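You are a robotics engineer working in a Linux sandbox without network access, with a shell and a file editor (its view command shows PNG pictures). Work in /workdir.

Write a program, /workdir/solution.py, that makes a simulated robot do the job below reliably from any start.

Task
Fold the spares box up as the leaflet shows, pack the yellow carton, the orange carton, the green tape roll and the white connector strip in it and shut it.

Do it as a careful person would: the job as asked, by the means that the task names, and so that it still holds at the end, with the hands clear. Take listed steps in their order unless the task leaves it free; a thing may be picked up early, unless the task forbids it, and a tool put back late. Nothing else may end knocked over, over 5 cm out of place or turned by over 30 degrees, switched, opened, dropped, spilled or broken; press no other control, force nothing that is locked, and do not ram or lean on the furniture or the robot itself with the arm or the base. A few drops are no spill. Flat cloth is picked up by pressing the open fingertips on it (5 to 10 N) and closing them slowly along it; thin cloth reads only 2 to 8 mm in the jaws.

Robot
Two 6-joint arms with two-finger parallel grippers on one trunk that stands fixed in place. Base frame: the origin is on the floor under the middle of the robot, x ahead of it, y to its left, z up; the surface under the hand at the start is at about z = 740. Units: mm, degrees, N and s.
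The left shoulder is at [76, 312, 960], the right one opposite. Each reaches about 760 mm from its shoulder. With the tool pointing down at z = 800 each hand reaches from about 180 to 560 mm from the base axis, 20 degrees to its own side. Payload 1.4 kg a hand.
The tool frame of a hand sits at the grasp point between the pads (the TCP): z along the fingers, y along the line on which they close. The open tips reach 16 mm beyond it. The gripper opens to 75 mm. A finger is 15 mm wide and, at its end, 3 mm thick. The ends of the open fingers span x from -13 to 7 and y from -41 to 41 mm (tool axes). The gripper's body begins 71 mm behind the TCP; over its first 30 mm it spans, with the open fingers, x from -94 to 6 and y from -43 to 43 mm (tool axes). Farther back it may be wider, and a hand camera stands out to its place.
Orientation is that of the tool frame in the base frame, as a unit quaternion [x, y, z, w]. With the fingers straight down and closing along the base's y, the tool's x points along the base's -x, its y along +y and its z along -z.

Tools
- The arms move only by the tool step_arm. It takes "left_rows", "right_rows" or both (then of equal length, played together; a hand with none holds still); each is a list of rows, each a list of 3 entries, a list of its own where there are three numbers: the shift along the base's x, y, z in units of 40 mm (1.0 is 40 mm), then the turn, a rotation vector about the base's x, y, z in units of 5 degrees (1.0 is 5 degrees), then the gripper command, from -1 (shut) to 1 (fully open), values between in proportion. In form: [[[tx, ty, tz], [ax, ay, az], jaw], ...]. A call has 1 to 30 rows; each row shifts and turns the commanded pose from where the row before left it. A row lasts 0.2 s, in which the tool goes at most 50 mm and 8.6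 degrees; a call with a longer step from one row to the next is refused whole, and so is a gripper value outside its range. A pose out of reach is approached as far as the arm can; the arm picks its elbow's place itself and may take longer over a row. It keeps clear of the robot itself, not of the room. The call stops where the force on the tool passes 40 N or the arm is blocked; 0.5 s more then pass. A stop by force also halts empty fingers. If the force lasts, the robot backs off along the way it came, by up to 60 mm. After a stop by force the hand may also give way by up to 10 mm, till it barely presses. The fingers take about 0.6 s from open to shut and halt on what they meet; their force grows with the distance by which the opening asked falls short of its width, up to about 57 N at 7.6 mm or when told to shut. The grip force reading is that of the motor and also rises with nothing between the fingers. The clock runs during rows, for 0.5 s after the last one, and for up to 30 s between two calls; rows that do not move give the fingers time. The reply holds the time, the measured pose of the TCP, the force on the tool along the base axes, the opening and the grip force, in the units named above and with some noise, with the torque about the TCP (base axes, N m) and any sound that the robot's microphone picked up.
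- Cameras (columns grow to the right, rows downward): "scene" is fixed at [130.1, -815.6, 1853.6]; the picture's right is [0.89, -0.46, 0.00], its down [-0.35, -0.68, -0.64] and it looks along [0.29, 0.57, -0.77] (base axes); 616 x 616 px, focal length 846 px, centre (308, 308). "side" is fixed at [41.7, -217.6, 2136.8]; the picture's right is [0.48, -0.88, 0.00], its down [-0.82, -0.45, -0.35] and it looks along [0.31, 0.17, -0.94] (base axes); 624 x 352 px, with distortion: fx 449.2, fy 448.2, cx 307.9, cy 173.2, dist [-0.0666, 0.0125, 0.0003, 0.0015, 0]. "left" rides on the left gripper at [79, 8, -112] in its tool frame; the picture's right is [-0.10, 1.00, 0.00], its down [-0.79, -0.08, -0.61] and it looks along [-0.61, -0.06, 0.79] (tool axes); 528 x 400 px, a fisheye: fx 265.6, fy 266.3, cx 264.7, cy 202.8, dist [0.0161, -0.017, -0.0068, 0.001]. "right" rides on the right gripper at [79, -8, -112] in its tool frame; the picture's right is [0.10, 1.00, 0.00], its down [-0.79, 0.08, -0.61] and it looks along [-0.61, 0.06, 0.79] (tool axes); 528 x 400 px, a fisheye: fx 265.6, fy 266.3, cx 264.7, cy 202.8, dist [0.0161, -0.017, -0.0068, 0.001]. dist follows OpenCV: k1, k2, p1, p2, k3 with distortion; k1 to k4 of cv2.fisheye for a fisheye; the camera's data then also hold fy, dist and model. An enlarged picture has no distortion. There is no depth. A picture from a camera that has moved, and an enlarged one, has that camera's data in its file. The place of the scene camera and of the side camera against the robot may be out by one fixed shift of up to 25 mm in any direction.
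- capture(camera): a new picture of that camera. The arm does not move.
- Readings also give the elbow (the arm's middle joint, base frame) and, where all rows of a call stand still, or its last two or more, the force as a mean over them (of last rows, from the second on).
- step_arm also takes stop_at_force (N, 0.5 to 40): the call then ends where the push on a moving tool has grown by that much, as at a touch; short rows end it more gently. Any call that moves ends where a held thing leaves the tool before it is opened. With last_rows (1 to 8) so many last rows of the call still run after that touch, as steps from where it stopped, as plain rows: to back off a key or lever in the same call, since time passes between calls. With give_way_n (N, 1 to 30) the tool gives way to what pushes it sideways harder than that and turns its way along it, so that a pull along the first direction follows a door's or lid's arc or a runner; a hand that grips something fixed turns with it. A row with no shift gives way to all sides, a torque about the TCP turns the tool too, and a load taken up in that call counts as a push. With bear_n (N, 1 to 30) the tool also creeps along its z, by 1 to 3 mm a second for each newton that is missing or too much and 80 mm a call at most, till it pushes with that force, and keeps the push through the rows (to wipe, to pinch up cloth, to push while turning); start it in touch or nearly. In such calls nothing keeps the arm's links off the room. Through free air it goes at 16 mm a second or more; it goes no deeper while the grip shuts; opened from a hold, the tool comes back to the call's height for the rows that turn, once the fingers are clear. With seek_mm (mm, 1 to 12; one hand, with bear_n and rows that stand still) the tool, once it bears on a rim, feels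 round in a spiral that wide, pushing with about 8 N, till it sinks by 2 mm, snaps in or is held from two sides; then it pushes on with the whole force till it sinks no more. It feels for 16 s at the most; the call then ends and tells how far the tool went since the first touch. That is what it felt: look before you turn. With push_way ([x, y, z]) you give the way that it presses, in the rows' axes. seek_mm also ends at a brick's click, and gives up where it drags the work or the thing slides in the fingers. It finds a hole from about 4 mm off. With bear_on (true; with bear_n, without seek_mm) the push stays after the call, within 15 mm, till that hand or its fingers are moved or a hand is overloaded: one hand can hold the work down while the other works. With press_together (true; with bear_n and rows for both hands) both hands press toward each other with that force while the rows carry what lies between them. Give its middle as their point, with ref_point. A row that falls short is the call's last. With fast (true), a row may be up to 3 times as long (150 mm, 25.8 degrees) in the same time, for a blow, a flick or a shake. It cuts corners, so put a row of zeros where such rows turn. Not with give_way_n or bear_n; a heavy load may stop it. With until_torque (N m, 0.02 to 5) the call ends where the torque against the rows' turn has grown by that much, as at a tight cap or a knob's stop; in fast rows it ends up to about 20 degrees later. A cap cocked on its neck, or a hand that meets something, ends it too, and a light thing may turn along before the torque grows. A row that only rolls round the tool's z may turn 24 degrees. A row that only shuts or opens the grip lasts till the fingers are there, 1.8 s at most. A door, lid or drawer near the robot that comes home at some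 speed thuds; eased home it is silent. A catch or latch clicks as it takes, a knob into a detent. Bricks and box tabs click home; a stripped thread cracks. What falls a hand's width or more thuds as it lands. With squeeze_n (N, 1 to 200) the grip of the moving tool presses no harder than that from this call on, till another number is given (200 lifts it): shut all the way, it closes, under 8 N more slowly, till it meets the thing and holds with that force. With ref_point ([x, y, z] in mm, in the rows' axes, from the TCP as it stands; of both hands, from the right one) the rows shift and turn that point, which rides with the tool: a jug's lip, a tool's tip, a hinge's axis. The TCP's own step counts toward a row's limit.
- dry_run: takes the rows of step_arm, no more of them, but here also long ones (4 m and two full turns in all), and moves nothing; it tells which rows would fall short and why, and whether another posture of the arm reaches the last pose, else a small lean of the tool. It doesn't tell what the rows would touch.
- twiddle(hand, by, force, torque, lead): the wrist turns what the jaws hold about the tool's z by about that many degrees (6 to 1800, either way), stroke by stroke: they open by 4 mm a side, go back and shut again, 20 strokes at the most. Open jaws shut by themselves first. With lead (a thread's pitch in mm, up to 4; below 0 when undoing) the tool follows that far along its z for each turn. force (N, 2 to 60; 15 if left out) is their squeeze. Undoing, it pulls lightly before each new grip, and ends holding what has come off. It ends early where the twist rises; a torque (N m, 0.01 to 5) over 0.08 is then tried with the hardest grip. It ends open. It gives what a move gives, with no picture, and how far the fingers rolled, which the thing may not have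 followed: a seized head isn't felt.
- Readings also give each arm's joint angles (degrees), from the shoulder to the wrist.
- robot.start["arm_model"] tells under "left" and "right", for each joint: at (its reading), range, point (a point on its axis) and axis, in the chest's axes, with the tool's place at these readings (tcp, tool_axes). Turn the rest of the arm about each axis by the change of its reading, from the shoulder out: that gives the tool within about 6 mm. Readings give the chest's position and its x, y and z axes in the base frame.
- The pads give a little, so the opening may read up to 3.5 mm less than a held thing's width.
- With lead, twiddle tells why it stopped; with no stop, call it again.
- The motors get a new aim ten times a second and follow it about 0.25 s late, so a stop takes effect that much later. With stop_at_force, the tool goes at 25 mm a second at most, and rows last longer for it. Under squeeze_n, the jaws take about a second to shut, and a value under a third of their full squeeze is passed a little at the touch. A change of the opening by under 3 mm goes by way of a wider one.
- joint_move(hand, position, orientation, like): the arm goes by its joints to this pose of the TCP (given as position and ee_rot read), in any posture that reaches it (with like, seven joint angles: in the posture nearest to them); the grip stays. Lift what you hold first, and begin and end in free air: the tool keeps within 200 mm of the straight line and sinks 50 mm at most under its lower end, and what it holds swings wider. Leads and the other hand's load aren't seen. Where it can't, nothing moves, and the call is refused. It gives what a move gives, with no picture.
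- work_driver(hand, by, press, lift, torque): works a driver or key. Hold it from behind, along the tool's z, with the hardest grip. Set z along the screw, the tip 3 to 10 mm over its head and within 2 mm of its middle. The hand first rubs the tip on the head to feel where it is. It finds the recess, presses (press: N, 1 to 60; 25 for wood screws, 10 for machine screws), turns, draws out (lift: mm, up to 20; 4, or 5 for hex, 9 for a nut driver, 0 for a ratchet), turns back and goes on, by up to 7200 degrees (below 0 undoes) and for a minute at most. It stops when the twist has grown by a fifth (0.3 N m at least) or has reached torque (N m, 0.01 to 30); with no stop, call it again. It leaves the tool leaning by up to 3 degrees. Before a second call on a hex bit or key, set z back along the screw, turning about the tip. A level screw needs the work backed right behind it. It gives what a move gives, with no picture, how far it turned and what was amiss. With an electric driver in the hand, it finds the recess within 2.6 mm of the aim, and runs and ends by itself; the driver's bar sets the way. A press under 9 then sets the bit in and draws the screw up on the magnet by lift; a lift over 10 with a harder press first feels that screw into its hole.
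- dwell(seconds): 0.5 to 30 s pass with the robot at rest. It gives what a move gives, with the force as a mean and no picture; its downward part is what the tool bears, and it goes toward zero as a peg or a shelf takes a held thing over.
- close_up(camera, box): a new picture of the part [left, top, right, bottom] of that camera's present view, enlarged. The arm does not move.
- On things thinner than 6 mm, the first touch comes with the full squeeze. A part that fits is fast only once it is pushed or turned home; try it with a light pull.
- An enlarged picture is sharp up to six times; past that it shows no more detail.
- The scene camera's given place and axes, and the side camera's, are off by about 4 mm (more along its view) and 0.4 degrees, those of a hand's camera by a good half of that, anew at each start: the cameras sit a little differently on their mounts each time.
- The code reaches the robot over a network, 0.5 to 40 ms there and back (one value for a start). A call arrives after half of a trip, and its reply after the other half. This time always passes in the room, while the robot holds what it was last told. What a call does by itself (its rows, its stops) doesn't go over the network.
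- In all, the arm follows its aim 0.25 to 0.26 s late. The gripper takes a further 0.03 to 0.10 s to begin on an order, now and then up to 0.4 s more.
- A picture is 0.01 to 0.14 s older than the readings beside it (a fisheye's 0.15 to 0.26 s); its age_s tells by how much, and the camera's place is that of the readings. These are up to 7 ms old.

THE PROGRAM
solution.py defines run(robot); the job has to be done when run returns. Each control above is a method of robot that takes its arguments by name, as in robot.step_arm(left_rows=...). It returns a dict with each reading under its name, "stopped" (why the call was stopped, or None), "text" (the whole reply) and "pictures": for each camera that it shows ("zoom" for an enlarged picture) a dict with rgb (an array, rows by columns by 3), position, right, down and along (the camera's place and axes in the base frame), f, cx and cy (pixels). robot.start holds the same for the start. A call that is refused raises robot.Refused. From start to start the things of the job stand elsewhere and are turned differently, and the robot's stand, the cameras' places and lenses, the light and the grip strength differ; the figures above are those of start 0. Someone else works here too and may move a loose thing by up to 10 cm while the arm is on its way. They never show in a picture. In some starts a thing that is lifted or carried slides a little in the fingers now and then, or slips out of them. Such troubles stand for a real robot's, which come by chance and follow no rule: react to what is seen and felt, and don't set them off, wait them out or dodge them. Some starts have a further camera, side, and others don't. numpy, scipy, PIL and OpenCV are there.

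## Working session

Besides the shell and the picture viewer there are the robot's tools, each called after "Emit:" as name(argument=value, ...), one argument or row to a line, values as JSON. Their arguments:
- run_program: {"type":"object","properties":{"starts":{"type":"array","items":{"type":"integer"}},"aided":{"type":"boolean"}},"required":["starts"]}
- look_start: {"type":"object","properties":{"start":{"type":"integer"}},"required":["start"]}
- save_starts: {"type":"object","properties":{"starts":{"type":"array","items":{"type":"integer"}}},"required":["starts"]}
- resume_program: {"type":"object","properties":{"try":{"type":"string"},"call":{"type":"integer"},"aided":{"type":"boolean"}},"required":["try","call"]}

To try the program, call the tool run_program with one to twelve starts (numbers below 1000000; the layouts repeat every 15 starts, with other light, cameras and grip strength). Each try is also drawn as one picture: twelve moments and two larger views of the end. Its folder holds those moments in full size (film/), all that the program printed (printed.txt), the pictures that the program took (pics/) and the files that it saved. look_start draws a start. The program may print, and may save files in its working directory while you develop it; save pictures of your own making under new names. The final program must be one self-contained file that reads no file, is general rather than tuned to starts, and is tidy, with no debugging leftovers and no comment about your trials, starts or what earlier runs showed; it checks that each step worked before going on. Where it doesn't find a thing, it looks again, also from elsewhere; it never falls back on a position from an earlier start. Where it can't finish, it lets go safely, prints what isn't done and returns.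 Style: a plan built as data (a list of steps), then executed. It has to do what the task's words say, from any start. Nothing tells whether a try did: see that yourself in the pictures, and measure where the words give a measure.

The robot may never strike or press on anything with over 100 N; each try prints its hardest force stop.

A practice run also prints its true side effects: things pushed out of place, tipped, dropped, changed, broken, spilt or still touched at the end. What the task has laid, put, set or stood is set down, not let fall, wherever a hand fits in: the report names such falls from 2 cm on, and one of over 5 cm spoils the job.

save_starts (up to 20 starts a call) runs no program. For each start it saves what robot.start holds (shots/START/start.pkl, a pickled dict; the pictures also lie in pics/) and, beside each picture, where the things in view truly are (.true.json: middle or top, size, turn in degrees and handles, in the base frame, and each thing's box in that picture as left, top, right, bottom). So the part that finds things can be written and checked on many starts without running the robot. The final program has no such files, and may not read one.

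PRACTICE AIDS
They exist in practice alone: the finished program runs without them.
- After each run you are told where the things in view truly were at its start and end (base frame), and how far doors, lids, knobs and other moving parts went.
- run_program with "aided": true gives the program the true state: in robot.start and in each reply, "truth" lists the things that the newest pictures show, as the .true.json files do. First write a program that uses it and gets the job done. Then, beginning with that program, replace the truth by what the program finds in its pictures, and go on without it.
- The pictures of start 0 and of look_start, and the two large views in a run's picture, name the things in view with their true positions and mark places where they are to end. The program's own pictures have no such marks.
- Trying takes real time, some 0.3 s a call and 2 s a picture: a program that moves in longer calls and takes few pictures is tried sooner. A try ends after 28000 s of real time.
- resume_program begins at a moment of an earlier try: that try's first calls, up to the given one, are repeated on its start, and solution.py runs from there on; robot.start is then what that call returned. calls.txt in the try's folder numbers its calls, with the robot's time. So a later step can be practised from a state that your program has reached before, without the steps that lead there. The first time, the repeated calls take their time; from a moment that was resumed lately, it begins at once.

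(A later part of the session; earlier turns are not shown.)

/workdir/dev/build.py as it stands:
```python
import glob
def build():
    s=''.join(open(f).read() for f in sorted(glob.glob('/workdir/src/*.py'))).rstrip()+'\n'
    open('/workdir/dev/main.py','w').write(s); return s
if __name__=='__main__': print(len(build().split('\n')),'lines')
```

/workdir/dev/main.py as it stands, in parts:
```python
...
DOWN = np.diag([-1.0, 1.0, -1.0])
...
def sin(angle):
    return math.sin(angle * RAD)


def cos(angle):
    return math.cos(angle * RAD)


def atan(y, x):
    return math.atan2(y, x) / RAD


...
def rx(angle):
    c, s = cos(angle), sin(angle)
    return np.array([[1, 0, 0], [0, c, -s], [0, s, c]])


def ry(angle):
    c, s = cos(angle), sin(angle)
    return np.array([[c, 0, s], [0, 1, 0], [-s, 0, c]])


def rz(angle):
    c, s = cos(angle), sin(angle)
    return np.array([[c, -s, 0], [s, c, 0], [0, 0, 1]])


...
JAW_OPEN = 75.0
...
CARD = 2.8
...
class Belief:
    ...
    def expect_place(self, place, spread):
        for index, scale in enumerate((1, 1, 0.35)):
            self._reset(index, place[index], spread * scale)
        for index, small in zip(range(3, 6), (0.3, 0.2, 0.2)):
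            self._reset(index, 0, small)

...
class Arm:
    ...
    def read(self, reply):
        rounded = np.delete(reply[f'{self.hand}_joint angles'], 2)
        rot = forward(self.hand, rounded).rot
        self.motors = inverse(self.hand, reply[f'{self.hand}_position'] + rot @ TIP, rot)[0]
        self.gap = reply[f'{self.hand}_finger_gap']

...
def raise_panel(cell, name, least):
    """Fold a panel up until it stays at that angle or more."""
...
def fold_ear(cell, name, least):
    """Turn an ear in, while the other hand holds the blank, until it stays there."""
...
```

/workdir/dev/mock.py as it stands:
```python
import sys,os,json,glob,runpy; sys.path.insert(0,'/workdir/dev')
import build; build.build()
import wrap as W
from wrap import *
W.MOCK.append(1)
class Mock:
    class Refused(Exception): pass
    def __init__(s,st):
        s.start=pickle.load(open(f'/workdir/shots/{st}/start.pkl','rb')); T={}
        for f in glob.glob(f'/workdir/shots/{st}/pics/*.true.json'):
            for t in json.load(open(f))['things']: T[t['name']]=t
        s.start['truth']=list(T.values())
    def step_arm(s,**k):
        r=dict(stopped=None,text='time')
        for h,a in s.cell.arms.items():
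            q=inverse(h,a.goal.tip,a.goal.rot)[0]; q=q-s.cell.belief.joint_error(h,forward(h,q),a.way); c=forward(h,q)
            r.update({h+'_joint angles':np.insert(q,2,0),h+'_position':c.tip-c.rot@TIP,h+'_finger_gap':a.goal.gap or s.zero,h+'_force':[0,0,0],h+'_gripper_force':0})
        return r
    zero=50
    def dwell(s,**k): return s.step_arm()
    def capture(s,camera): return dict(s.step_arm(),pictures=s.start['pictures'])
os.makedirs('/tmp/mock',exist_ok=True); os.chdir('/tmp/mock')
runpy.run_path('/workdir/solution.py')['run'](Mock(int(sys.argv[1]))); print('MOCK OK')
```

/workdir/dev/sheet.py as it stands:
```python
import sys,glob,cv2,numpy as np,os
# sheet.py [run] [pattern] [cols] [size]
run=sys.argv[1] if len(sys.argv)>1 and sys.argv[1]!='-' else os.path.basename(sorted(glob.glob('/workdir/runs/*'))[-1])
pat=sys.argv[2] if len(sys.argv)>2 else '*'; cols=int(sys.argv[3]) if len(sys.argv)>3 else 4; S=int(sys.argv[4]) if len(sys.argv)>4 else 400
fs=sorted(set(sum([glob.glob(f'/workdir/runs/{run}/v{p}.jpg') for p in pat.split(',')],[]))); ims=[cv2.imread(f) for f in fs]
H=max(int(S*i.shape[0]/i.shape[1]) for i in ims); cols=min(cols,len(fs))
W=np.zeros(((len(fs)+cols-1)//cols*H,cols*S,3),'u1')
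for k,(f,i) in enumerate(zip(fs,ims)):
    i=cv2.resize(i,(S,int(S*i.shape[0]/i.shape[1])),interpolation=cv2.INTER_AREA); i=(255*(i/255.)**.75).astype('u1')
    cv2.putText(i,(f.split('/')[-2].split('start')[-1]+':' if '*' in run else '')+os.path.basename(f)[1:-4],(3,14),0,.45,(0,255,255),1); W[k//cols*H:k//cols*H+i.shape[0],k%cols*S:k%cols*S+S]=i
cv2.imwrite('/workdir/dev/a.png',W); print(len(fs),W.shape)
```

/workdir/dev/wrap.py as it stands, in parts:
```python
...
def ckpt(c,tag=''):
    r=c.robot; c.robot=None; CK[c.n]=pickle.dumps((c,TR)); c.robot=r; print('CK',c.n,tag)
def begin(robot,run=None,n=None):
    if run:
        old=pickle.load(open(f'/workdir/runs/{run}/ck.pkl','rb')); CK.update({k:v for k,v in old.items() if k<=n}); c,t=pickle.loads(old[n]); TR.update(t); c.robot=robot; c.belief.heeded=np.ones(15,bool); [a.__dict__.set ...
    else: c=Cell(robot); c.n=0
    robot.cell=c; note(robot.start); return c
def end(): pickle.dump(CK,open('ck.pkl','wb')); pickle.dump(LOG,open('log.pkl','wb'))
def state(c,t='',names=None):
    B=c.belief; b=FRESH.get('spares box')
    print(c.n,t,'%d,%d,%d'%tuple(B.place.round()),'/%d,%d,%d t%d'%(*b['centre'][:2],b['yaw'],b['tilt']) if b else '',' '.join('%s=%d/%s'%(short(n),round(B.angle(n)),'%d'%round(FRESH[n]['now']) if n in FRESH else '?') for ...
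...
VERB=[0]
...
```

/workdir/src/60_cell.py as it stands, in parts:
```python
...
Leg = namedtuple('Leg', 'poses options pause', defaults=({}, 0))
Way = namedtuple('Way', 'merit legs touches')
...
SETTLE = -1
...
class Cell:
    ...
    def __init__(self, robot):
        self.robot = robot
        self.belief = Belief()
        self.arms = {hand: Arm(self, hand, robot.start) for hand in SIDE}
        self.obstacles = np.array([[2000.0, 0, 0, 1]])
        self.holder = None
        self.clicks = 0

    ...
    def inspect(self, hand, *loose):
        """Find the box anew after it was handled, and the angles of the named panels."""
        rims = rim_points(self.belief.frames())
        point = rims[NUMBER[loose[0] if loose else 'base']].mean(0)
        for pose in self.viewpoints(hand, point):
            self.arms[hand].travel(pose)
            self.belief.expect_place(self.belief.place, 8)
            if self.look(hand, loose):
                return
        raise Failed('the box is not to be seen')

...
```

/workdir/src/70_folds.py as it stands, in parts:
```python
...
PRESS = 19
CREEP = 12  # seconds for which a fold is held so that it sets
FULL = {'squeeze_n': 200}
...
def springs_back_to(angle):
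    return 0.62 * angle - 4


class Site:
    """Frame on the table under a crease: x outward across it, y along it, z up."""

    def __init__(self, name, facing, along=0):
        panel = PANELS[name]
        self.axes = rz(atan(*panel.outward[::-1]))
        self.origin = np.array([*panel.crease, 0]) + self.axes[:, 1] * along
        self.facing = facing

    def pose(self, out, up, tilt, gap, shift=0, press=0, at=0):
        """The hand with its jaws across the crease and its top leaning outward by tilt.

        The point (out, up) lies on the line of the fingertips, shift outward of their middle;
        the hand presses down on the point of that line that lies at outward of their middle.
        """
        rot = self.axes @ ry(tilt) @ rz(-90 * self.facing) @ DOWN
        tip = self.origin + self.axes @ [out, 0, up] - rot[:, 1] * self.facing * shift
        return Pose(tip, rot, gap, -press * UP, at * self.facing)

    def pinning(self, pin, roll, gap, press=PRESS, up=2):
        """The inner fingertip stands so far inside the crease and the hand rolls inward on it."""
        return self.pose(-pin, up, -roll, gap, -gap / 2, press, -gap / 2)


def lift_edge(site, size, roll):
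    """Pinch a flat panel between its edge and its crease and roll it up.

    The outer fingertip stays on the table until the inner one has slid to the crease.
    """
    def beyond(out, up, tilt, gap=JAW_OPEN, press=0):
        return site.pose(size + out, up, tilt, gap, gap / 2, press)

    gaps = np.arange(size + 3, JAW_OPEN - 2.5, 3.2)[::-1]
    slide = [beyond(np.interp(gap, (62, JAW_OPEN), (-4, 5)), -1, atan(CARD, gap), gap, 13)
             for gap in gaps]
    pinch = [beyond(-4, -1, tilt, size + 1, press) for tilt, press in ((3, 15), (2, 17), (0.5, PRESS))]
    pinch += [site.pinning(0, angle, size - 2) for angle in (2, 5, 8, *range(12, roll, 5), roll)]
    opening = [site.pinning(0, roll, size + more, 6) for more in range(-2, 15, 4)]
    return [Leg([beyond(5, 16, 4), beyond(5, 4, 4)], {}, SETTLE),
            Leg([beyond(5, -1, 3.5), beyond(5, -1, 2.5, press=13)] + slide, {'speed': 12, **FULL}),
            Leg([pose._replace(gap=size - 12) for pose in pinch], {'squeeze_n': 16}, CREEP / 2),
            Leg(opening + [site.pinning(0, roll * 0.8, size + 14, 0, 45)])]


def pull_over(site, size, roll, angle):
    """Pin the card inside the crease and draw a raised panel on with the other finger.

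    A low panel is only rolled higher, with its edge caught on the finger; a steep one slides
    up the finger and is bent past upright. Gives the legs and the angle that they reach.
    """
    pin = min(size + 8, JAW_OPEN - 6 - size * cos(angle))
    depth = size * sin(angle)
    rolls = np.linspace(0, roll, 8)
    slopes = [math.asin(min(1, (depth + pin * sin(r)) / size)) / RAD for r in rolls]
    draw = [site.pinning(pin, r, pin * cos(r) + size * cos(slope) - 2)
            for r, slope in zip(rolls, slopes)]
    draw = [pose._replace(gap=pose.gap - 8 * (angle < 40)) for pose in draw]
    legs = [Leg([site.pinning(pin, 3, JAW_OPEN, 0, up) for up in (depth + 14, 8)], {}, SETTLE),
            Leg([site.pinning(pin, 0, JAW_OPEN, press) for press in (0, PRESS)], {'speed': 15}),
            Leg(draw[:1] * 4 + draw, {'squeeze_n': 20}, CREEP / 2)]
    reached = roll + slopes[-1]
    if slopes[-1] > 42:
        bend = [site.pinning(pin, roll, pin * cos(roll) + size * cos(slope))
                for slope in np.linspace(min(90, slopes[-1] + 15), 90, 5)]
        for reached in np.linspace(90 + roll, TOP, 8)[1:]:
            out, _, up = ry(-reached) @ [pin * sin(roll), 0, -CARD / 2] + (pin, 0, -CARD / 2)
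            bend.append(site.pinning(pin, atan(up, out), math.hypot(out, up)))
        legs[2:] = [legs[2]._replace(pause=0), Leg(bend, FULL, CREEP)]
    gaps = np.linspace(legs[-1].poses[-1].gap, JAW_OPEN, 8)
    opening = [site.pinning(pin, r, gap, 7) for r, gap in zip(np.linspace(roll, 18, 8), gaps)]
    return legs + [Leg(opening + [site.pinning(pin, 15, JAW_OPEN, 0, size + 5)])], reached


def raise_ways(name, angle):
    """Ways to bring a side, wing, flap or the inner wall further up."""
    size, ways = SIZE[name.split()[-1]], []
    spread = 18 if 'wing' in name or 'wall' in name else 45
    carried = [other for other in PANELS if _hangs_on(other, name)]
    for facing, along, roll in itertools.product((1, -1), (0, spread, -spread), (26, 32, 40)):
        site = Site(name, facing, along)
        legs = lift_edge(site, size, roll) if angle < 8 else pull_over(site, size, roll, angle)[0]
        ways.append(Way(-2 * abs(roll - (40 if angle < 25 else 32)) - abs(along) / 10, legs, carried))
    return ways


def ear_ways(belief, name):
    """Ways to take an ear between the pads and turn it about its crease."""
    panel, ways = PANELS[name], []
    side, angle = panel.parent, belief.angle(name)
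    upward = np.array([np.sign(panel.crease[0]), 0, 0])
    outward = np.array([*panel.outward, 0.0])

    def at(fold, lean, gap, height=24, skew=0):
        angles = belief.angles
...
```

View /workdir/dev/a.png

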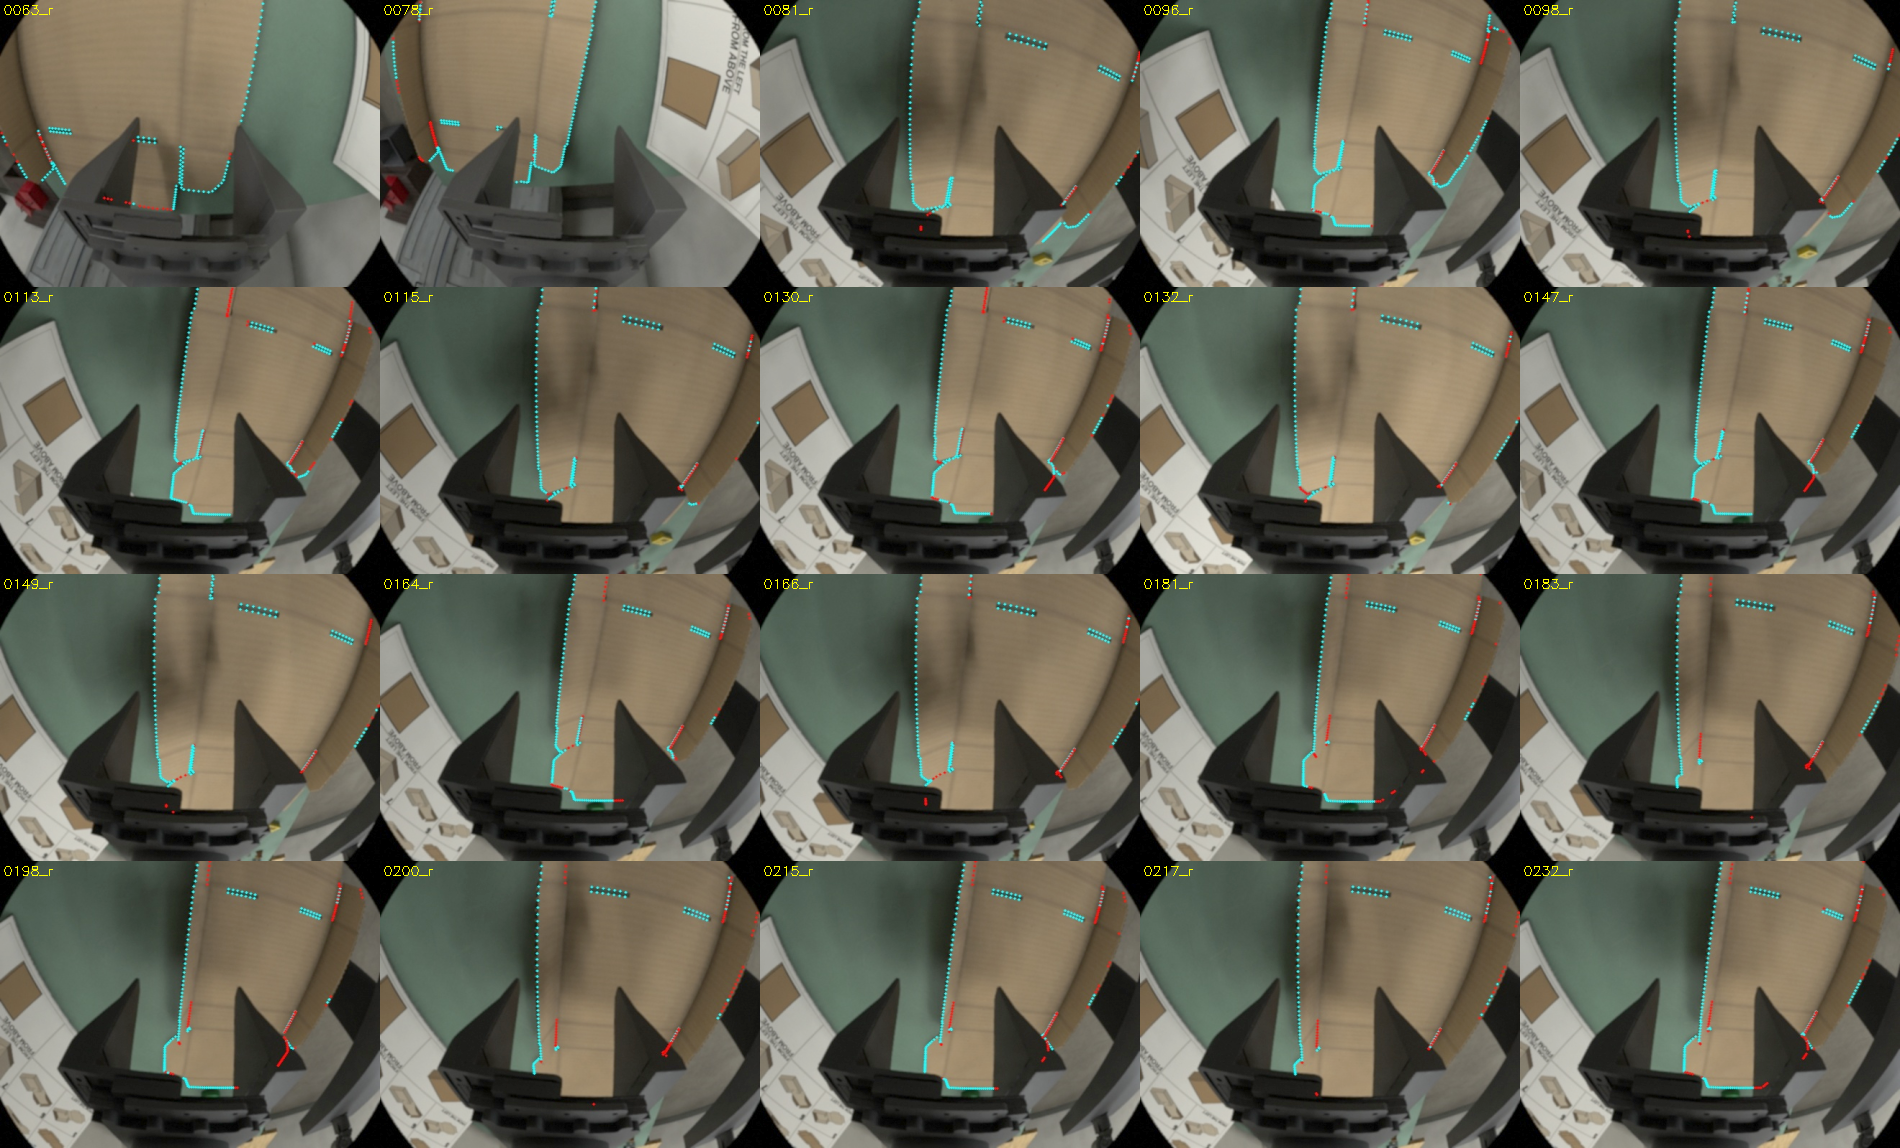

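```bash
cd /workdir && sed -n 1,125p dev/ex.py | cut -c1-260
```

```text
from wrap import *
def init(c):
    b=TR['spares box']; c.belief.expect_place([*b['centre'][:2],b['yaw']],8); c.fixed={k:c.robot.start['pictures'][k] for k in ('scene','side')}
    for h in ('right','left'):
        a=c.arms[h]; p=c.belief.place
        for y,r in ((-40,50),(120,-50)) if h=='right' else ((260,-60),(230,10)):
            a.travel(raised(h,Pose(np.array([p[0]-40,p[1]+y,850]),rz(r)@DOWN,75),0)); c.look(h)
        a.park()
    state(c,'init')
def rep(c,a,S,t,name,shift=0):
    b=FRESH.get('spares box',{}); print(' ',c.n,t,'gap',a.gap,np.array(S.locate(a.pose(),shift*a.gap/2)),[FRESH.get(n,{}).get('now') for n in ([name] if isinstance(name,str) else name)],b.get('centre'),b.get('tilt'),'F',c.F[a.hand])
def relook(c,h,names,place=None,sp=10):
    B=c.belief; B.expect_place(B.place if place is None else place,sp)
    for n,(v,s) in names.items(): B.expect_angle(n,v,s)
    c.look(h,list(names)); state(c,'look')
def p1(c,h,name,fc,L,roll,N=20,F=16,along=0,G=75,names=None):
    a=c.arms[h]; B=c.belief; S=Site(B.place,name,fc,along); o=L+3; names=names or [name]
    a.travel(S.pose(o,14,6,G,G/2)); c.look(h); S=Site(B.place,name,fc,along)
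    a.move(S.pose(o,3,6,G,G/2)); a.settle()
    a.move(S.pose(o,-3,6,G,G/2),S.pose(o,-1,4,G,G/2,N,G/2),speed=15); rep(c,a,S,'dn',names,1)
    a.move(*[S.pose(o-1,-1,4-.5*k,G-4*k,G/2-2*k,N,0) for k in range(1,7)],squeeze_n=F); rep(c,a,S,'sq',names,-1)
    g=a.gap; ui=S.locate(a.pose(),-g/2)[0]
    a.move(*[S.pose(ui,2,-t,0,-g/2,N,-g/2) for t in range(0,13,3)]); rep(c,a,S,'r12',names,-1)
    t=12; ok=a.gap>30
    if ok:
        g=a.gap; ui=S.locate(a.pose(),-g/2)[0]; t=roll
        a.move(*[S.pose(ui,2,-x,0,-g/2,N*(1-x/110),-g/2) for x in np.linspace(15,roll,int(roll/5))]); rep(c,a,S,'roll',names,-1)
    a.move(*[S.pose(ui,2,-t,x,-x/2,6,-x/2) for x in (g-4,g,g+4,g+8,g+12,g+16)]); a.move(S.pose(ui-8,30,-t*.8,min(75,g+16),-g/2-8))
    rep(c,a,S,'rel',names,-1); a.move(S.pose(10,70,-8,75))
    relook(c,h,{n:(max(0,t/len(names)-24),8) for n in names}); return ok
def p2(c,h,name,fc,L,t,along=0,names=None):
    a=c.arms[h]; B=c.belief; S=Site(B.place,name,fc,along); names=names or [name]; al=sum(B.angle(n) for n in names)
    eo,eu=L*cos(al),L*sin(al)+1.4; s=min((eu-3)/cos(t),.6*L); rel=al+t; g=min(70,s/math.tan(rel*RAD)+16)
    P=lambda al,t,s,g,d:S.pose(L*cos(al)-s*sin(t),L*sin(al)+1.4-s*cos(t),t,g,d)
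    a.travel(P(al,t,-12,g,g/2-5)); c.look(h); S=Site(B.place,name,fc,along)
    a.move(P(al,t,s+2,g,g/2-5),speed=20); rep(c,a,S,'in s=%d'%s,names,1)
    a.move(*[P(al,t,s+2,x,max(x,g/2)/2-3) for x in np.linspace(g,0,6)],squeeze_n=200); rep(c,a,S,'sq',names,1)
    a.move(*[P(x,t,s,0,0) for x in np.linspace(al,90-t,4)],speed=30); rep(c,a,S,'up',names)
    a.move(*[P(90-x,x,s,0,0) for x in np.linspace(t,0,6)],speed=30); rep(c,a,S,'90',names); return L-s
def over(c,h,name,fc,th,r=14,along=0,names=None):
    a=c.arms[h]; B=c.belief; S=Site(B.place,name,fc,along); names=names or [name]
    G=lambda th,gap,r=r:S.pose(-r*sin(th),1.4+r*cos(th),-th,gap)
    a.move(*[G(-5,x) for x in np.linspace(a.gap,0,4)],G(0,0),G(0,0),squeeze_n=200); rep(c,a,S,'grip',names)
    a.move(*[G(x,0) for x in np.linspace(0,th,7)]); rep(c,a,S,'over %d'%th,names)
    a.move(G(max(th-28,-5),0),G(max(-5,th-32),20,r+2),G(0,60,r+6)); rep(c,a,S,'open',names)
def pull(c,h,name,fc,L,top,N=15,tau=28,along=0,hold=12,G=75):
    a=c.arms[h]; B=c.belief; S=Site(B.place,name,fc,along); al=B.angle(name); p=min(L+8,G-5-L*cos(al))
    a.travel(S.pose(-p,L+10,-4,G,-G/2)); c.look(h); S=Site(B.place,name,fc,along)
    a.move(S.pose(-p,10,-4,G,-G/2),speed=60); a.move(S.pose(-p,2,-4,G,-G/2),S.pose(-p,2,-4,G,-G/2,N,-G/2),speed=20); rep(c,a,S,'pin',name,-1)
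    P=[]
    for x in np.linspace(al,90+tau,9):
        t=4+(tau-4)*min(1,1.5*(x-al)/(90+tau-al)); g=p*cos(t)+L*cos(x-t)+1.4; P.append(S.pose(-p,2,-t,g,-g/2,N,-g/2))
    a.move(*P,squeeze_n=200); rep(c,a,S,'face',name,-1); r=p*sin(tau); P=[]
    for x in np.linspace(90+tau,top,10)[1:]:
        o,u=r*cos(x)+1.4*sin(x)+p,r*sin(x)-1.4*cos(x)-1.4; g=math.hypot(o,u); P.append(S.pose(-p,2,-atan(u,o),g,-g/2,N,-g/2+g*.4*(x-90-tau)/(top-90-tau)))
    a.move(*P); rep(c,a,S,'top',name,-1); c.call('dwell',seconds=hold); rep(c,a,S,'held',name,-1)
    a.move(*P[::-2],*[S.pose(-p,2,-t,g,-g/2,8,-g/2) for t,g in ((tau,55),(20,62),(12,70),(8,75))]); a.move(S.pose(-p,L+20,-6,G,-G/2)); rep(c,a,S,'free',name,-1)
    relook(c,h,{name:(.6*top,8)})
def carry(c,h,name,fc,goal,along=0,L=48,tilt=None):
    a=c.arms[h]; B=c.belief; S=Site(B.place,name,fc,along); al=B.angle(name); t=90-al if tilt is None else tilt
    P=lambda S,r,g:S.pose(r*cos(al),1.4+r*sin(al),t,g)
    a.travel(P(S,L+15,30)); c.look(h); p0=B.place; S=Site(p0,name,fc,along)
    a.move(P(S,20,30),*[P(S,20,g) for g in (20,10,0,0,0)],squeeze_n=200,speed=60)
    a.move(*[P(Site(p,name,fc,along),21,0) for p in np.linspace(p0,goal,10)],speed=80,spin=25); rep(c,a,S,'carried',name)
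    S=Site(goal,name,fc,along); a.move(P(S,21,10),P(S,21,30),P(S,L+25,30)); relook(c,h,{name:(al,4)},goal,6)
def fold(c,h,name,fc,r,th,hold=12,along=0,names=None):
    a=c.arms[h]; B=c.belief; S=Site(B.place,name,fc,along); names=names or [name]
    G=lambda x,g=0,r=r:S.pose(-r*sin(x),1.4+r*cos(x),-x,g)
    a.move(*[G(x) for x in np.linspace(0,th,9)]); rep(c,a,S,'over',names); c.call('dwell',seconds=hold); rep(c,a,S,'held',names)
    b=max(-5,.6*(90+th)-90); a.move(*[G(x) for x in np.linspace(th,b,9)],*[G(b,g) for g in (5,10,20,40)],G(0,40,75)); rep(c,a,S,'free',names)
    relook(c,h,{n:(.6*(90+th)/len(names),10) for n in names})
def feas(h,poses):
    m=99
    for p in poses:
        q,k=inverse(h,p.tip,p.rot); m=min(m,k,shelf_clearance(arm_balls(h,q,p.gap)))
    return m
LEN={'side':48,'wing':40.5,'flap':39,'wall':45.3}
def p1b(c,h,name,fc,roll,N=20,short=4,t1=-2,along=0,hold=0,clr=8):
    a=c.arms[h]; B=c.belief; S=Site(B.place,name,fc,along); L=LEN[name.split()[-1]]; o=L+clr; G=75; out=[]
    def r(sh): out.append('%.0f|%s|%s'%(a.gap,np.array(S.locate(a.pose(),sh*a.gap/2)).round().astype(int),FRESH.get(name,{}).get('now')))
    a.travel(S.pose(o,14,6,G,G/2)); c.look(h); S=Site(B.place,name,fc,along)
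    a.move(S.pose(o,4,6,G,G/2)); a.settle()
    a.move(S.pose(o,-1,5.5,G,G/2),S.pose(o,-1,4.5,G,G/2,N,0),speed=12); r(1)
    gs=np.arange(L-short,72.5,3.2)[::-1]; g=gs[-1]
    a.move(*[S.pose(L+1,0,t,x,x/2,N,0) for x,t in zip(gs,np.linspace(4,t1,len(gs)))],*[S.pose(0,2,-t,g,-g/2,N,-g/2) for t in (3,6,9,12)],squeeze_n=200); r(-1)
    a.move(*[S.pose(0,2,-x,g,-g/2,N*(1-x/150),-g/2) for x in np.linspace(15,roll,int(roll/5))]); r(-1)
    if hold: c.call('dwell',seconds=hold); r(-1)
    a.move(*[S.pose(0,2,-roll,x,-x/2,6,-x/2) for x in (g,g+4,g+8,g+12,g+16)],S.pose(-8,30,-roll*.8,g+16,-g/2-8),S.pose(10,85,-8,75))
    B.expect_place(B.place,8); B.expect_angle(name,12,10); c.look(h,[name])
    print(c.n,h[0],short_(name),'N',N,short,t1,' '.join(out),'set %.1f'%B.angle(name),FRESH.get(name,{}).get('now'))
short_=short
def stroke(c,h,name,fc,T,top=135,N=13,along=0,hold=12,L=None,t0=-3,F=9):
    a=c.arms[h]; B=c.belief; S=Site(B.place,name,fc,along); L=L or LEN[name.split()[-1]]; al=B.angle(name); G=75; out=[]
    p=min(L+8,G-5-L*cos(al))
    def r(t): out.append('%s %.0f|%s|%s'%(t,a.gap,np.array(S.locate(a.pose(),-a.gap/2)).round().astype(int),FRESH.get(name,{}).get('now')))
    Q=lambda t,g,n=N,k=0:S.pose(-p,2,-t,g,-g/2,n,-g/2+k*g)
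    a.travel(S.pose(-p,L*sin(al)+12,-t0,G,-G/2)); a.move(S.pose(-p,8,-t0,G,-G/2),speed=60); a.settle(); a.move(Q(t0,G,0),Q(t0,G),speed=15); r('pin')
    s0=L*sin(al-t0)-p*sin(t0); P=[]
    for t in np.linspace(t0,T,8):
        rel=math.asin(min(.95,(s0+p*sin(t))/L))/RAD; P.append(Q(t,p*cos(t)+L*cos(rel)-2)); P[-1]=P[-1]._replace(gap=P[-1].gap-9)
    a.move(*[P[0]]*5,squeeze_n=F); r('sq'); a.move(*P); r('roll rel=%d'%rel); x1=T+rel; P=[]
    if rel>38:
        a.move(*[Q(T,p*cos(T)+L*cos(x)+1.4) for x in np.linspace(rel+15,90,6)],squeeze_n=200); r('face'); rr=p*sin(T)
        for x in np.linspace(90+T,top,10)[1:]:
            o,u=rr*cos(x)+1.4*sin(x)+p,rr*sin(x)-1.4*cos(x)-1.4; P.append(Q(atan(u,o),math.hypot(o,u),N,.4*(x-90-T)/(top-90-T)))
        a.move(*P); r('top'); c.call('dwell',seconds=hold); r('held'); x1=top
    g=a.goal.gap
    a.move(*[Q(t,x,7) for t,x in zip(np.linspace(T,8,5),np.linspace(min(75,g+6),75,5))]); a.move(S.pose(-p,L+10,-6,G,-G/2),S.pose(0,90,-12,G))
    B.expect_place(B.place,8); B.expect_angle(name,.6*x1-8,12); c.look(h,[name])
    print(c.n,h[0],short_(name),'p %d'%p,' '.join(out),'set %.1f'%B.angle(name),FRESH.get(name,{}).get('now'))
def p1c(c,h,name,fc,roll,N=18,short=5,along=0,hold=6,clr=7,n0=8,L=None,names=None):
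    a=c.arms[h]; B=c.belief; S=Site(B.place,name,fc,along); L=L or LEN[name.split()[-1]]; o=L+clr; G=75; out=[]; names=names or [name]
    def r(sh): out.append('%.0f|%s|%s'%(a.gap,np.array(S.locate(a.pose(),sh*a.gap/2)).round().astype(int),[FRESH.get(n,{}).get('now') for n in names]))
    a.travel(S.pose(o,14,6,G,G/2)); c.look(h); S=Site(B.place,name,fc,along)
    a.move(S.pose(o,4,6,G,G/2)); a.settle()
    a.work(S.pose(o,-1,5.5,G,G/2),S.pose(o,-1,4.5,G,G/2,n0,5),speed=12)
    gs=np.arange(L-short,72.5,3.2)[::-1]; g=gs[-1]
    a.work(*[S.pose(np.interp(x,(L+6,72),(L+1,o)),-1,t,x,x/2,n0,0) for x,t in zip(gs[:-1],np.linspace(4,0,len(gs)))],squeeze_n=200); r(-1)
    a.work(*[S.pose(0,2,-t,g if t>3 else gs[-2],-g/2,N,-g/2*min(1,t/3)) for t in (1,3,6,9,12)]); r(-1)
    for t0,t1 in ((12,25),(25,38),(38,roll)):
      if t0<roll: a.work(*[S.pose(0,2,-x,g,-g/2,N,-g/2) for x in np.linspace(t0,min(t1,roll),4)[1:]]); r(-1)
    if hold: c.call('dwell',seconds=hold); r(-1)
    a.work(*[S.pose(0,2,-t,g,-g/2,6,-g/2) for t in np.linspace(roll,roll*.4,4)],*[S.pose(0,2,-roll*.4,x,-x/2,2,-x/2) for x in (g+4,g+8,g+12,g+16)],S.pose(0,50,-roll*.4,g+16,-g/2-8),S.pose(10,85,-12,75))
    B.expect_place(B.place,8); B.expect_angle(name,12,10); c.look(h,names)
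    print(c.n,h[0],short_(name),'N',N,short,' '.join(out),'set',['%.1f/%s'%(B.angle(n),FRESH.get(n,{}).get('now')) for n in names])
```

```bash
cd /workdir && cp -r src /tmp/src_old1 && python3 - <<'E'
import re
p='src/70_folds.py'; s=open(p).read()
s=s.replace('''    def __init__(self, name, facing, along=0):''','''    def __init__(self, name, facing, along=0, lean=0):''')
s=s.replace('''        self.facing = facing
''','''        self.facing, self.lean = facing, lean
''')
s=s.replace("rot = self.axes @ ry(tilt) @ rz(-90 * self.facing) @ DOWN","rot = self.axes @ ry(tilt) @ rx(self.lean) @ rz(-90 * self.facing) @ DOWN")
a=s.index('def lift_edge'); b=s.index('def pull_over')
s=s[:a]+'''def lift_edge(site, size, angle, roll):
    """Pinch a low panel between its edge and its crease and roll it up.

    The outer fingertip stays on the table until the inner one has slid to the crease.
    """
    span = size * cos(angle)

    def beyond(out, up, tilt, gap=JAW_OPEN, press=0):
        return site.pose(span + out, up, tilt, gap, gap / 2, press)

    clear = 5 + angle / 10
    gaps = np.arange(span + 3, JAW_OPEN - 2.5, 3.2)[::-1]
    slide = [beyond(np.interp(gap, (62 - angle / 2, JAW_OPEN), (-4, clear)), -1, atan(CARD, gap),
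                    gap, 13) for gap in gaps]
    pinch = [beyond(-4, -1, tilt, span + 1, press) for tilt, press in ((3, 15), (2, 17), (0.5, PRESS))]
    pinch += [site.pinning(0, part, span - 2, PRESS * min(1, 1.4 - part / 80))
              for part in (2, 5, 8, *range(12, roll, 5), roll)]
    opening = [site.pinning(0, min(roll, part), gap, 6) for part, gap in
               zip(np.linspace(roll, 36, 5), np.linspace(span - 2, size + 14, 5))]
    return [Leg([beyond(clear, 16 + size * sin(angle), 4), beyond(clear, 4, 4)], {}, SETTLE),
            Leg([beyond(clear, -1, 3.5), beyond(clear, -1, 2.5, press=13)] + slide,
                {'speed': 12, **FULL}),
            Leg([pose._replace(gap=span - 12) for pose in pinch], {'squeeze_n': 16}, CREEP / 2),
            Leg(opening + [site.pinning(0, min(roll, 36) * 0.8, size + 14, 0, 45)])]


def bend_over(site, size, angle, tilt, roll):
    """Take a raised panel flat between the pads and bend it past upright."""
    depth = min((size * sin(angle) - 2 - 13 * sin(abs(site.lean))) / cos(tilt), size - 15)
    skew = depth * cos(angle + tilt) / sin(angle + tilt)
    clear = np.interp(angle, (15, 60), (5, 18))

    def at(fold, lean, gap, deeper=0, shift=0, press=0):
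        return site.pose(size * cos(fold) - (depth + deeper) * sin(lean),
                         size * sin(fold) + CARD / 2 - (depth + deeper) * cos(lean),
                         lean, gap, shift, press)

    wide, rest = skew + clear + 18, max(angle, springs_back_to(90 + roll)) + 8
    shut = [at(angle, tilt, gap, 1, max(skew / 2, gap / 2 - clear * gap / wide))
            for gap in [*np.linspace(wide, 0, 6), 0, 0]]
    bend = ([at(90 - tilt, tilt, 0)]
            + [at(fold, 90 - fold, 0, press=3) for fold in np.linspace(90 - tilt, 90 + roll, 10)[1:]])
    back = [at(fold, 90 - fold, 0, press=2) for fold in np.linspace(90 + roll, rest, 6)]
    return [Leg([at(angle, tilt, wide, deeper, wide / 2 - clear) for deeper in (-depth - 16, -depth - 6)],
                {}, SETTLE),
            Leg(shut, {'speed': 40, **FULL}),
            Leg(bend, {'speed': 40}, CREEP),
            Leg(back + [at(rest, 90 - rest, gap) for gap in (5, 10, 20, 40)]
                + [at(rest, 90 - rest, 40, -depth - 14)])]


'''+s[b:]
a=s.index("    for facing, along, roll in itertools.product((1, -1), (0, spread, -spread), (26, 32, 40)):"); b=s.index('def ear_ways')
s=s[:a]+'''    for facing, along in itertools.product((1, -1), (0, spread, -spread)):
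        for roll in (26, 32, 40, 48, 56) if angle < 45 else ():
            legs = lift_edge(Site(name, facing, along), size, max(angle, 0), roll)
            ways.append(Way(3 * roll - abs(along) / 10, legs, carried))
        tilts = {min(limit, max(0, slope - angle)) for slope in (52, 65, 85) for limit in (8, 50)}
        for tilt, roll, lean in itertools.product(tilts, (30, 36, 42, 48), (0, 22, -22)):
            if angle + tilt > 51 and size * sin(angle) > 8 + abs(lean) / 3:
                legs = bend_over(Site(name, facing, along, lean), size, angle, tilt, roll)
                ways.append(Way(100 + 4 * roll + tilt / 2 - abs(along) / 10 - abs(lean) / 2, legs, carried))
    return ways


'''+s[b:]
open(p,'w').write(s)
p='src/60_cell.py'; s=open(p).read()
s=s.replace("self.belief.expect_place(self.belief.place, 8)","self.belief.expect_place(self.belief.place, 14)")
open(p,'w').write(s)
E
cat > solution.py <<'E'
import sys
sys.path.insert(0,'/workdir/dev')
from wrap import *
def run(robot):
  c=begin(robot,'046_start14',10); B=c.belief
  try:
    raise_panel(c,'left side',70); ckpt(c)
    raise_panel(c,'right side',70); ckpt(c); VERB[0]=1
    for n in ('left front','right front','left back','right back'): fold_ear(c,n+' ear',70); ckpt(c)
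    state(c)
  finally: end()
E
time python3 dev/mock.py 14 | tail -30
```

```text
21   r g51 ls0 | g36 ls0 | g62 ls0
23 seen 444,-263,-15 /443,-263,-14 t0 ls=12/0 [288. 301.]
31   r g50 ls0 | g50 ls0 | g40 ls0
33 seen 444,-263,-15 /443,-263,-14 t0 ls=42/0 [288. 301.]
40   r g50 ls0 | g50 ls0 | g40 ls0
42 seen 444,-263,-15 /443,-263,-14 t0 ls=80/0 [288. 301.]
CK 42 
53   r g51 | g36 | g62
55 seen 444,-263,-15 /443,-263,-14 t0 rs=12/? [288. 301.]
67   r g50 | g35 | g62
69 seen 444,-263,-15 /443,-263,-14 t0 rs=42/? [288. 301.]
76   r g50 | g50 | g40
78 seen 444,-263,-15 /443,-263,-14 t0 rs=80/? [288. 301.]
CK 78 
88   r g40(0,0,0) lfe-0 ls0 | g50(0,0,0) lfe-0 ls0 | g50(0,0,0) lfe-0 ls0 | g40(0,0,0) lfe-0 ls0
90 seen 444,-263,-15 /443,-263,-14 t0 lfe=80/0 [288. 301.]
CK 90 
97   r g40(0,0,0) | g50(0,0,0) | g50(0,0,0) | g40(0,0,0)
99 seen 444,-263,-15 /443,-263,-14 t0 rfe=80/? [288. 301.]
CK 99 
113   r g40(0,0,0) lbe0 ls0 | g50(0,0,0) lbe0 ls0 | g50(0,0,0) lbe0 ls0 | g40(0,0,0) lbe0 ls0
115 seen 444,-263,-15 /443,-263,-14 t0 lbe=80/0 [288. 301.]
CK 115 
130   r g40(0,0,0) | g50(0,0,0) | g50(0,0,0) | g40(0,0,0)
132 seen 444,-263,-15 /443,-263,-14 t0 rbe=80/? [288. 301.]
CK 132 
132  444,-263,-15 /443,-263,-14 t0 rs=80/? rfe=80/? rbe=80/? ls=80/0 lfe=80/0 lbe=80/0 [288. 301.]
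MOCK OK
real	0m2.771s
user	0m2.410s
sys	0m0.234s
```

Emit:
resume_program(
  try="046_start14",
  call=10,
  aided=true,
)

```text
start 14: the program ran to its end; ended at 456 s after 152 calls; force stops 1, the hardest at 40 N; side effects: sb box lid is still touched; picture: runs/051_start14/film.png
truly, at the start (base frame, mm): spares box middle [443.0, -263.0, 741.0], turned -14.0 degrees; yellow carton middle [357.0, 113.0, 749.0], turned 131.0 degrees; spares box inside top [443.0, -261.0, 743.0], turned -14.0 degrees; orange carton middle [723.0, 91.0, 749.0], turned -16.0 degrees; green tape roll middle [465.0, 114.0, 749.0], turned 155.0 degrees; white connector strip middle [542.0, 188.0, 748.0], turned -163.0 degrees; brass thumb nut middle [355.0, 515.0, 747.0], turned -90.0 degrees; spares box left side middle [335.0, -236.0, 741.0], turned to 0.0 degrees (shut 90.0, open 0.0); rusty burr middle [355.0, 425.0, 755.0], turned -90.0 degrees; ring burr middle [355.0, 590.0, 752.0], turned -90.0 degrees; coffee grinder middle [495.0, 515.0, 808.0], turned -90.0 degrees; spares box left back ear middle [361.0, -134.0, 741.0], turned to 0.0 degrees (shut 90.0, open 0.0); spares box back wall middle [468.0, -160.0, 741.0], turned to -0.0 degrees (shut 90.0, open 0.0); spares box left front ear middle [309.0, -341.0, 741.0], turned to -0.0 degrees (shut 90.0, open 0.0); spares box front wall middle [417.0, -366.0, 741.0], turned to -0.0 degrees (shut 90.0, open 0.0); new burr middle [400.0, 355.0, 755.0], turned -90.0 degrees
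truly, at the end (base frame, mm): spares box middle [454.0, -269.0, 742.0], turned -12.0 degrees; yellow carton middle [357.0, 113.0, 749.0], turned 131.0 degrees; spares box inside top [455.0, -267.0, 743.0], turned -12.0 degrees; orange carton middle [723.0, 91.0, 749.0], turned -16.0 degrees; green tape roll middle [465.0, 114.0, 749.0], turned 155.0 degrees; white connector strip middle [542.0, 188.0, 748.0], turned -163.0 degrees; spares box lid middle [498.0, -68.0, 741.0], turned to 1.0 degrees (shut 90.0, open 0.0); spares box lid flap middle [519.0, 26.0, 742.0], turned to 0.5 degrees (shut 90.0, open 0.0); spares box right back ear middle [535.0, -202.0, 771.0], turned to 79.6 degrees (shut 90.0, open 0.0); spares box left lid wing middle [401.0, -43.0, 742.0], turned to 0.2 degrees (shut 90.0, open 0.0); spares box right lid wing middle [597.0, -86.0, 742.0], turned to 0.4 degrees (shut 90.0, open 0.0); spares box right side middle [543.0, -289.0, 766.0], turned to 79.9 degrees (shut 90.0, open 0.0); spares box back wall middle [477.0, -166.0, 742.0], turned to -1.3 degrees (shut 90.0, open 0.0); spares box left back ear middle [408.0, -176.0, 772.0], turned to 83.4 degrees (shut 90.0, open 0.0); spares box right front ear middle [498.0, -362.0, 770.0], turned to 82.9 degrees (shut 90.0, open 0.0); spares box left side middle [365.0, -250.0, 766.0], turned to 77.4 degrees (shut 90.0, open 0.0)
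truly, parts that move: spares box left side turns from 90 (shut) to 0 (open) degrees: 0 at the start, 0 to 130.4 on the way, 77.4 at the end; spares box left back ear turns from 90 (shut) to 0 (open) degrees: 0 at the start, 0 to 140.3 on the way, 83.4 at the end; spares box back wall turns from 90 (shut) to 0 (open) degrees: -0 at the start, -3.5 to 0.6 on the way, -1.3 at the end; spares box left front ear turns from 90 (shut) to 0 (open) degrees: -0 at the start, -0.5 to 140.4 on the way, 83.4 at the end; spares box front wall turns from 90 (shut) to 0 (open) degrees: -0 at the start, -0 to 0.8 on the way, 0.4 at the end; spares box wall top turns from 90 (shut) to 0 (open) degrees: -0 at the start, -0 to -0 on the way, 0 at the end; spares box inner wall turns from 90 (shut) to 0 (open) degrees: 0 at the start, 0 to 0 on the way, -0 at the end; spares box right side turns from 90 (shut) to 0 (open) degrees: 0 at the start, -0.1 to 134.6 on the way, 79.9 at the end
   !! 17 row 13 (right): force 40 N  
25   r g51 ls0 | g44 ls44 | g62 ls20
27 seen 445,-264,-15 /446,-263,-13 t0 ls=21/20 [210. 226.]
36   r g9 ls30 | g7 ls107 | g40 ls63
38 seen 451,-266,-13 /446,-266,-13 t0 ls=62/63 [198. 221.]
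47   r g2 ls65 | g2 ls130 | g40 ls77
49 seen 441,-266,-13 /440,-266,-12 t0 ls=75/77 [181. 201.]
CK 49 
63   r g51 rs0 | g44 rs59 | g62 rs31
65 seen 441,-264,-12 /439,-264,-12 t0 rs=30/31 [154. 199.]
79   r g44 rs34 | g29 rs105 | g62 rs59
81 seen 441,-262,-14 /439,-263,-14 t0 rs=58/59 [158. 203.]
92   r g3 rs90 | g3 rs135 | g40 rs80
94 seen 449,-263,-15 /444,-264,-14 t0 rs=79/80 [178. 253.]
CK 94 
104   r g39(-6,-1,-6) lfe-0 ls77 | g2(1,1,-4) lfe68 ls88 | g2(-4,0,-5) lfe140 ls87 | g40(3,0,0) lfe84 ls77
108 seen 446,-267,-15 /444,-264,-14 t0 lfe=79/84 [182. 227.]
CK 108 
115   r g40(-1,-3,-2) rfe-1 rs80 | g2(-3,-1,-4) rfe68 rs88 | g2(-5,3,-3) rfe140 rs88 | g40(-1,-2,-1) rfe83 rs80
117 seen 450,-267,-15 /446,-266,-14 t0 rfe=89/83 [151. 203.]
CK 117 
131   r g40(-2,-5,-3) lbe0 ls77 | g2(-4,-4,-6) lbe68 ls88 | g2(-4,-2,-5) lbe140 ls88 | g40(0,0,-1) lbe84 ls78
139 seen 449,-266,-14 /448,-267,-13 t0 lbe=85/84 [152. 188.]
CK 139 
154   r g40(-2,-2,-1) rbe-1 rs80 | g2(5,0,-6) rbe79 rs88 | g2(2,1,-7) rbe134 rs87 | g40(-1,-1,-1) rbe80 rs80
162 seen 456,-269,-13 /454,-269,-12 t0 rbe=80/80 [181. 198.]
CK 162 
162  456,-269,-13 /454,-269,-12 t0 rs=79/80 rfe=89/83 rbe=80/80 ls=76/77 lfe=79/? lbe=84/83 [181. 198.]
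```

```bash
cd /workdir && ls runs/051_start14/film; tail -3 runs/051_start14/calls.txt | cut -c1-150; python3 -c "
import cv2
im=cv2.imread('runs/051_start14/film.png'); print(im.shape)"; python3 dev/sheet.py 051_start14 '00[39]*,01*' 5 380
```

```text
00_0s.png
01_26s.png
02_52s.png
03_77s.png
04_101s.png
05_143s.png
06_173s.png
07_222s.png
08_266s.png
09_319s.png
10_404s.png
11_456s.png
160 449.6 s capture
161 456.1 s step_arm
162 456.1 s capture
(1000, 1280, 3)
17 (1148, 1900, 3)
```

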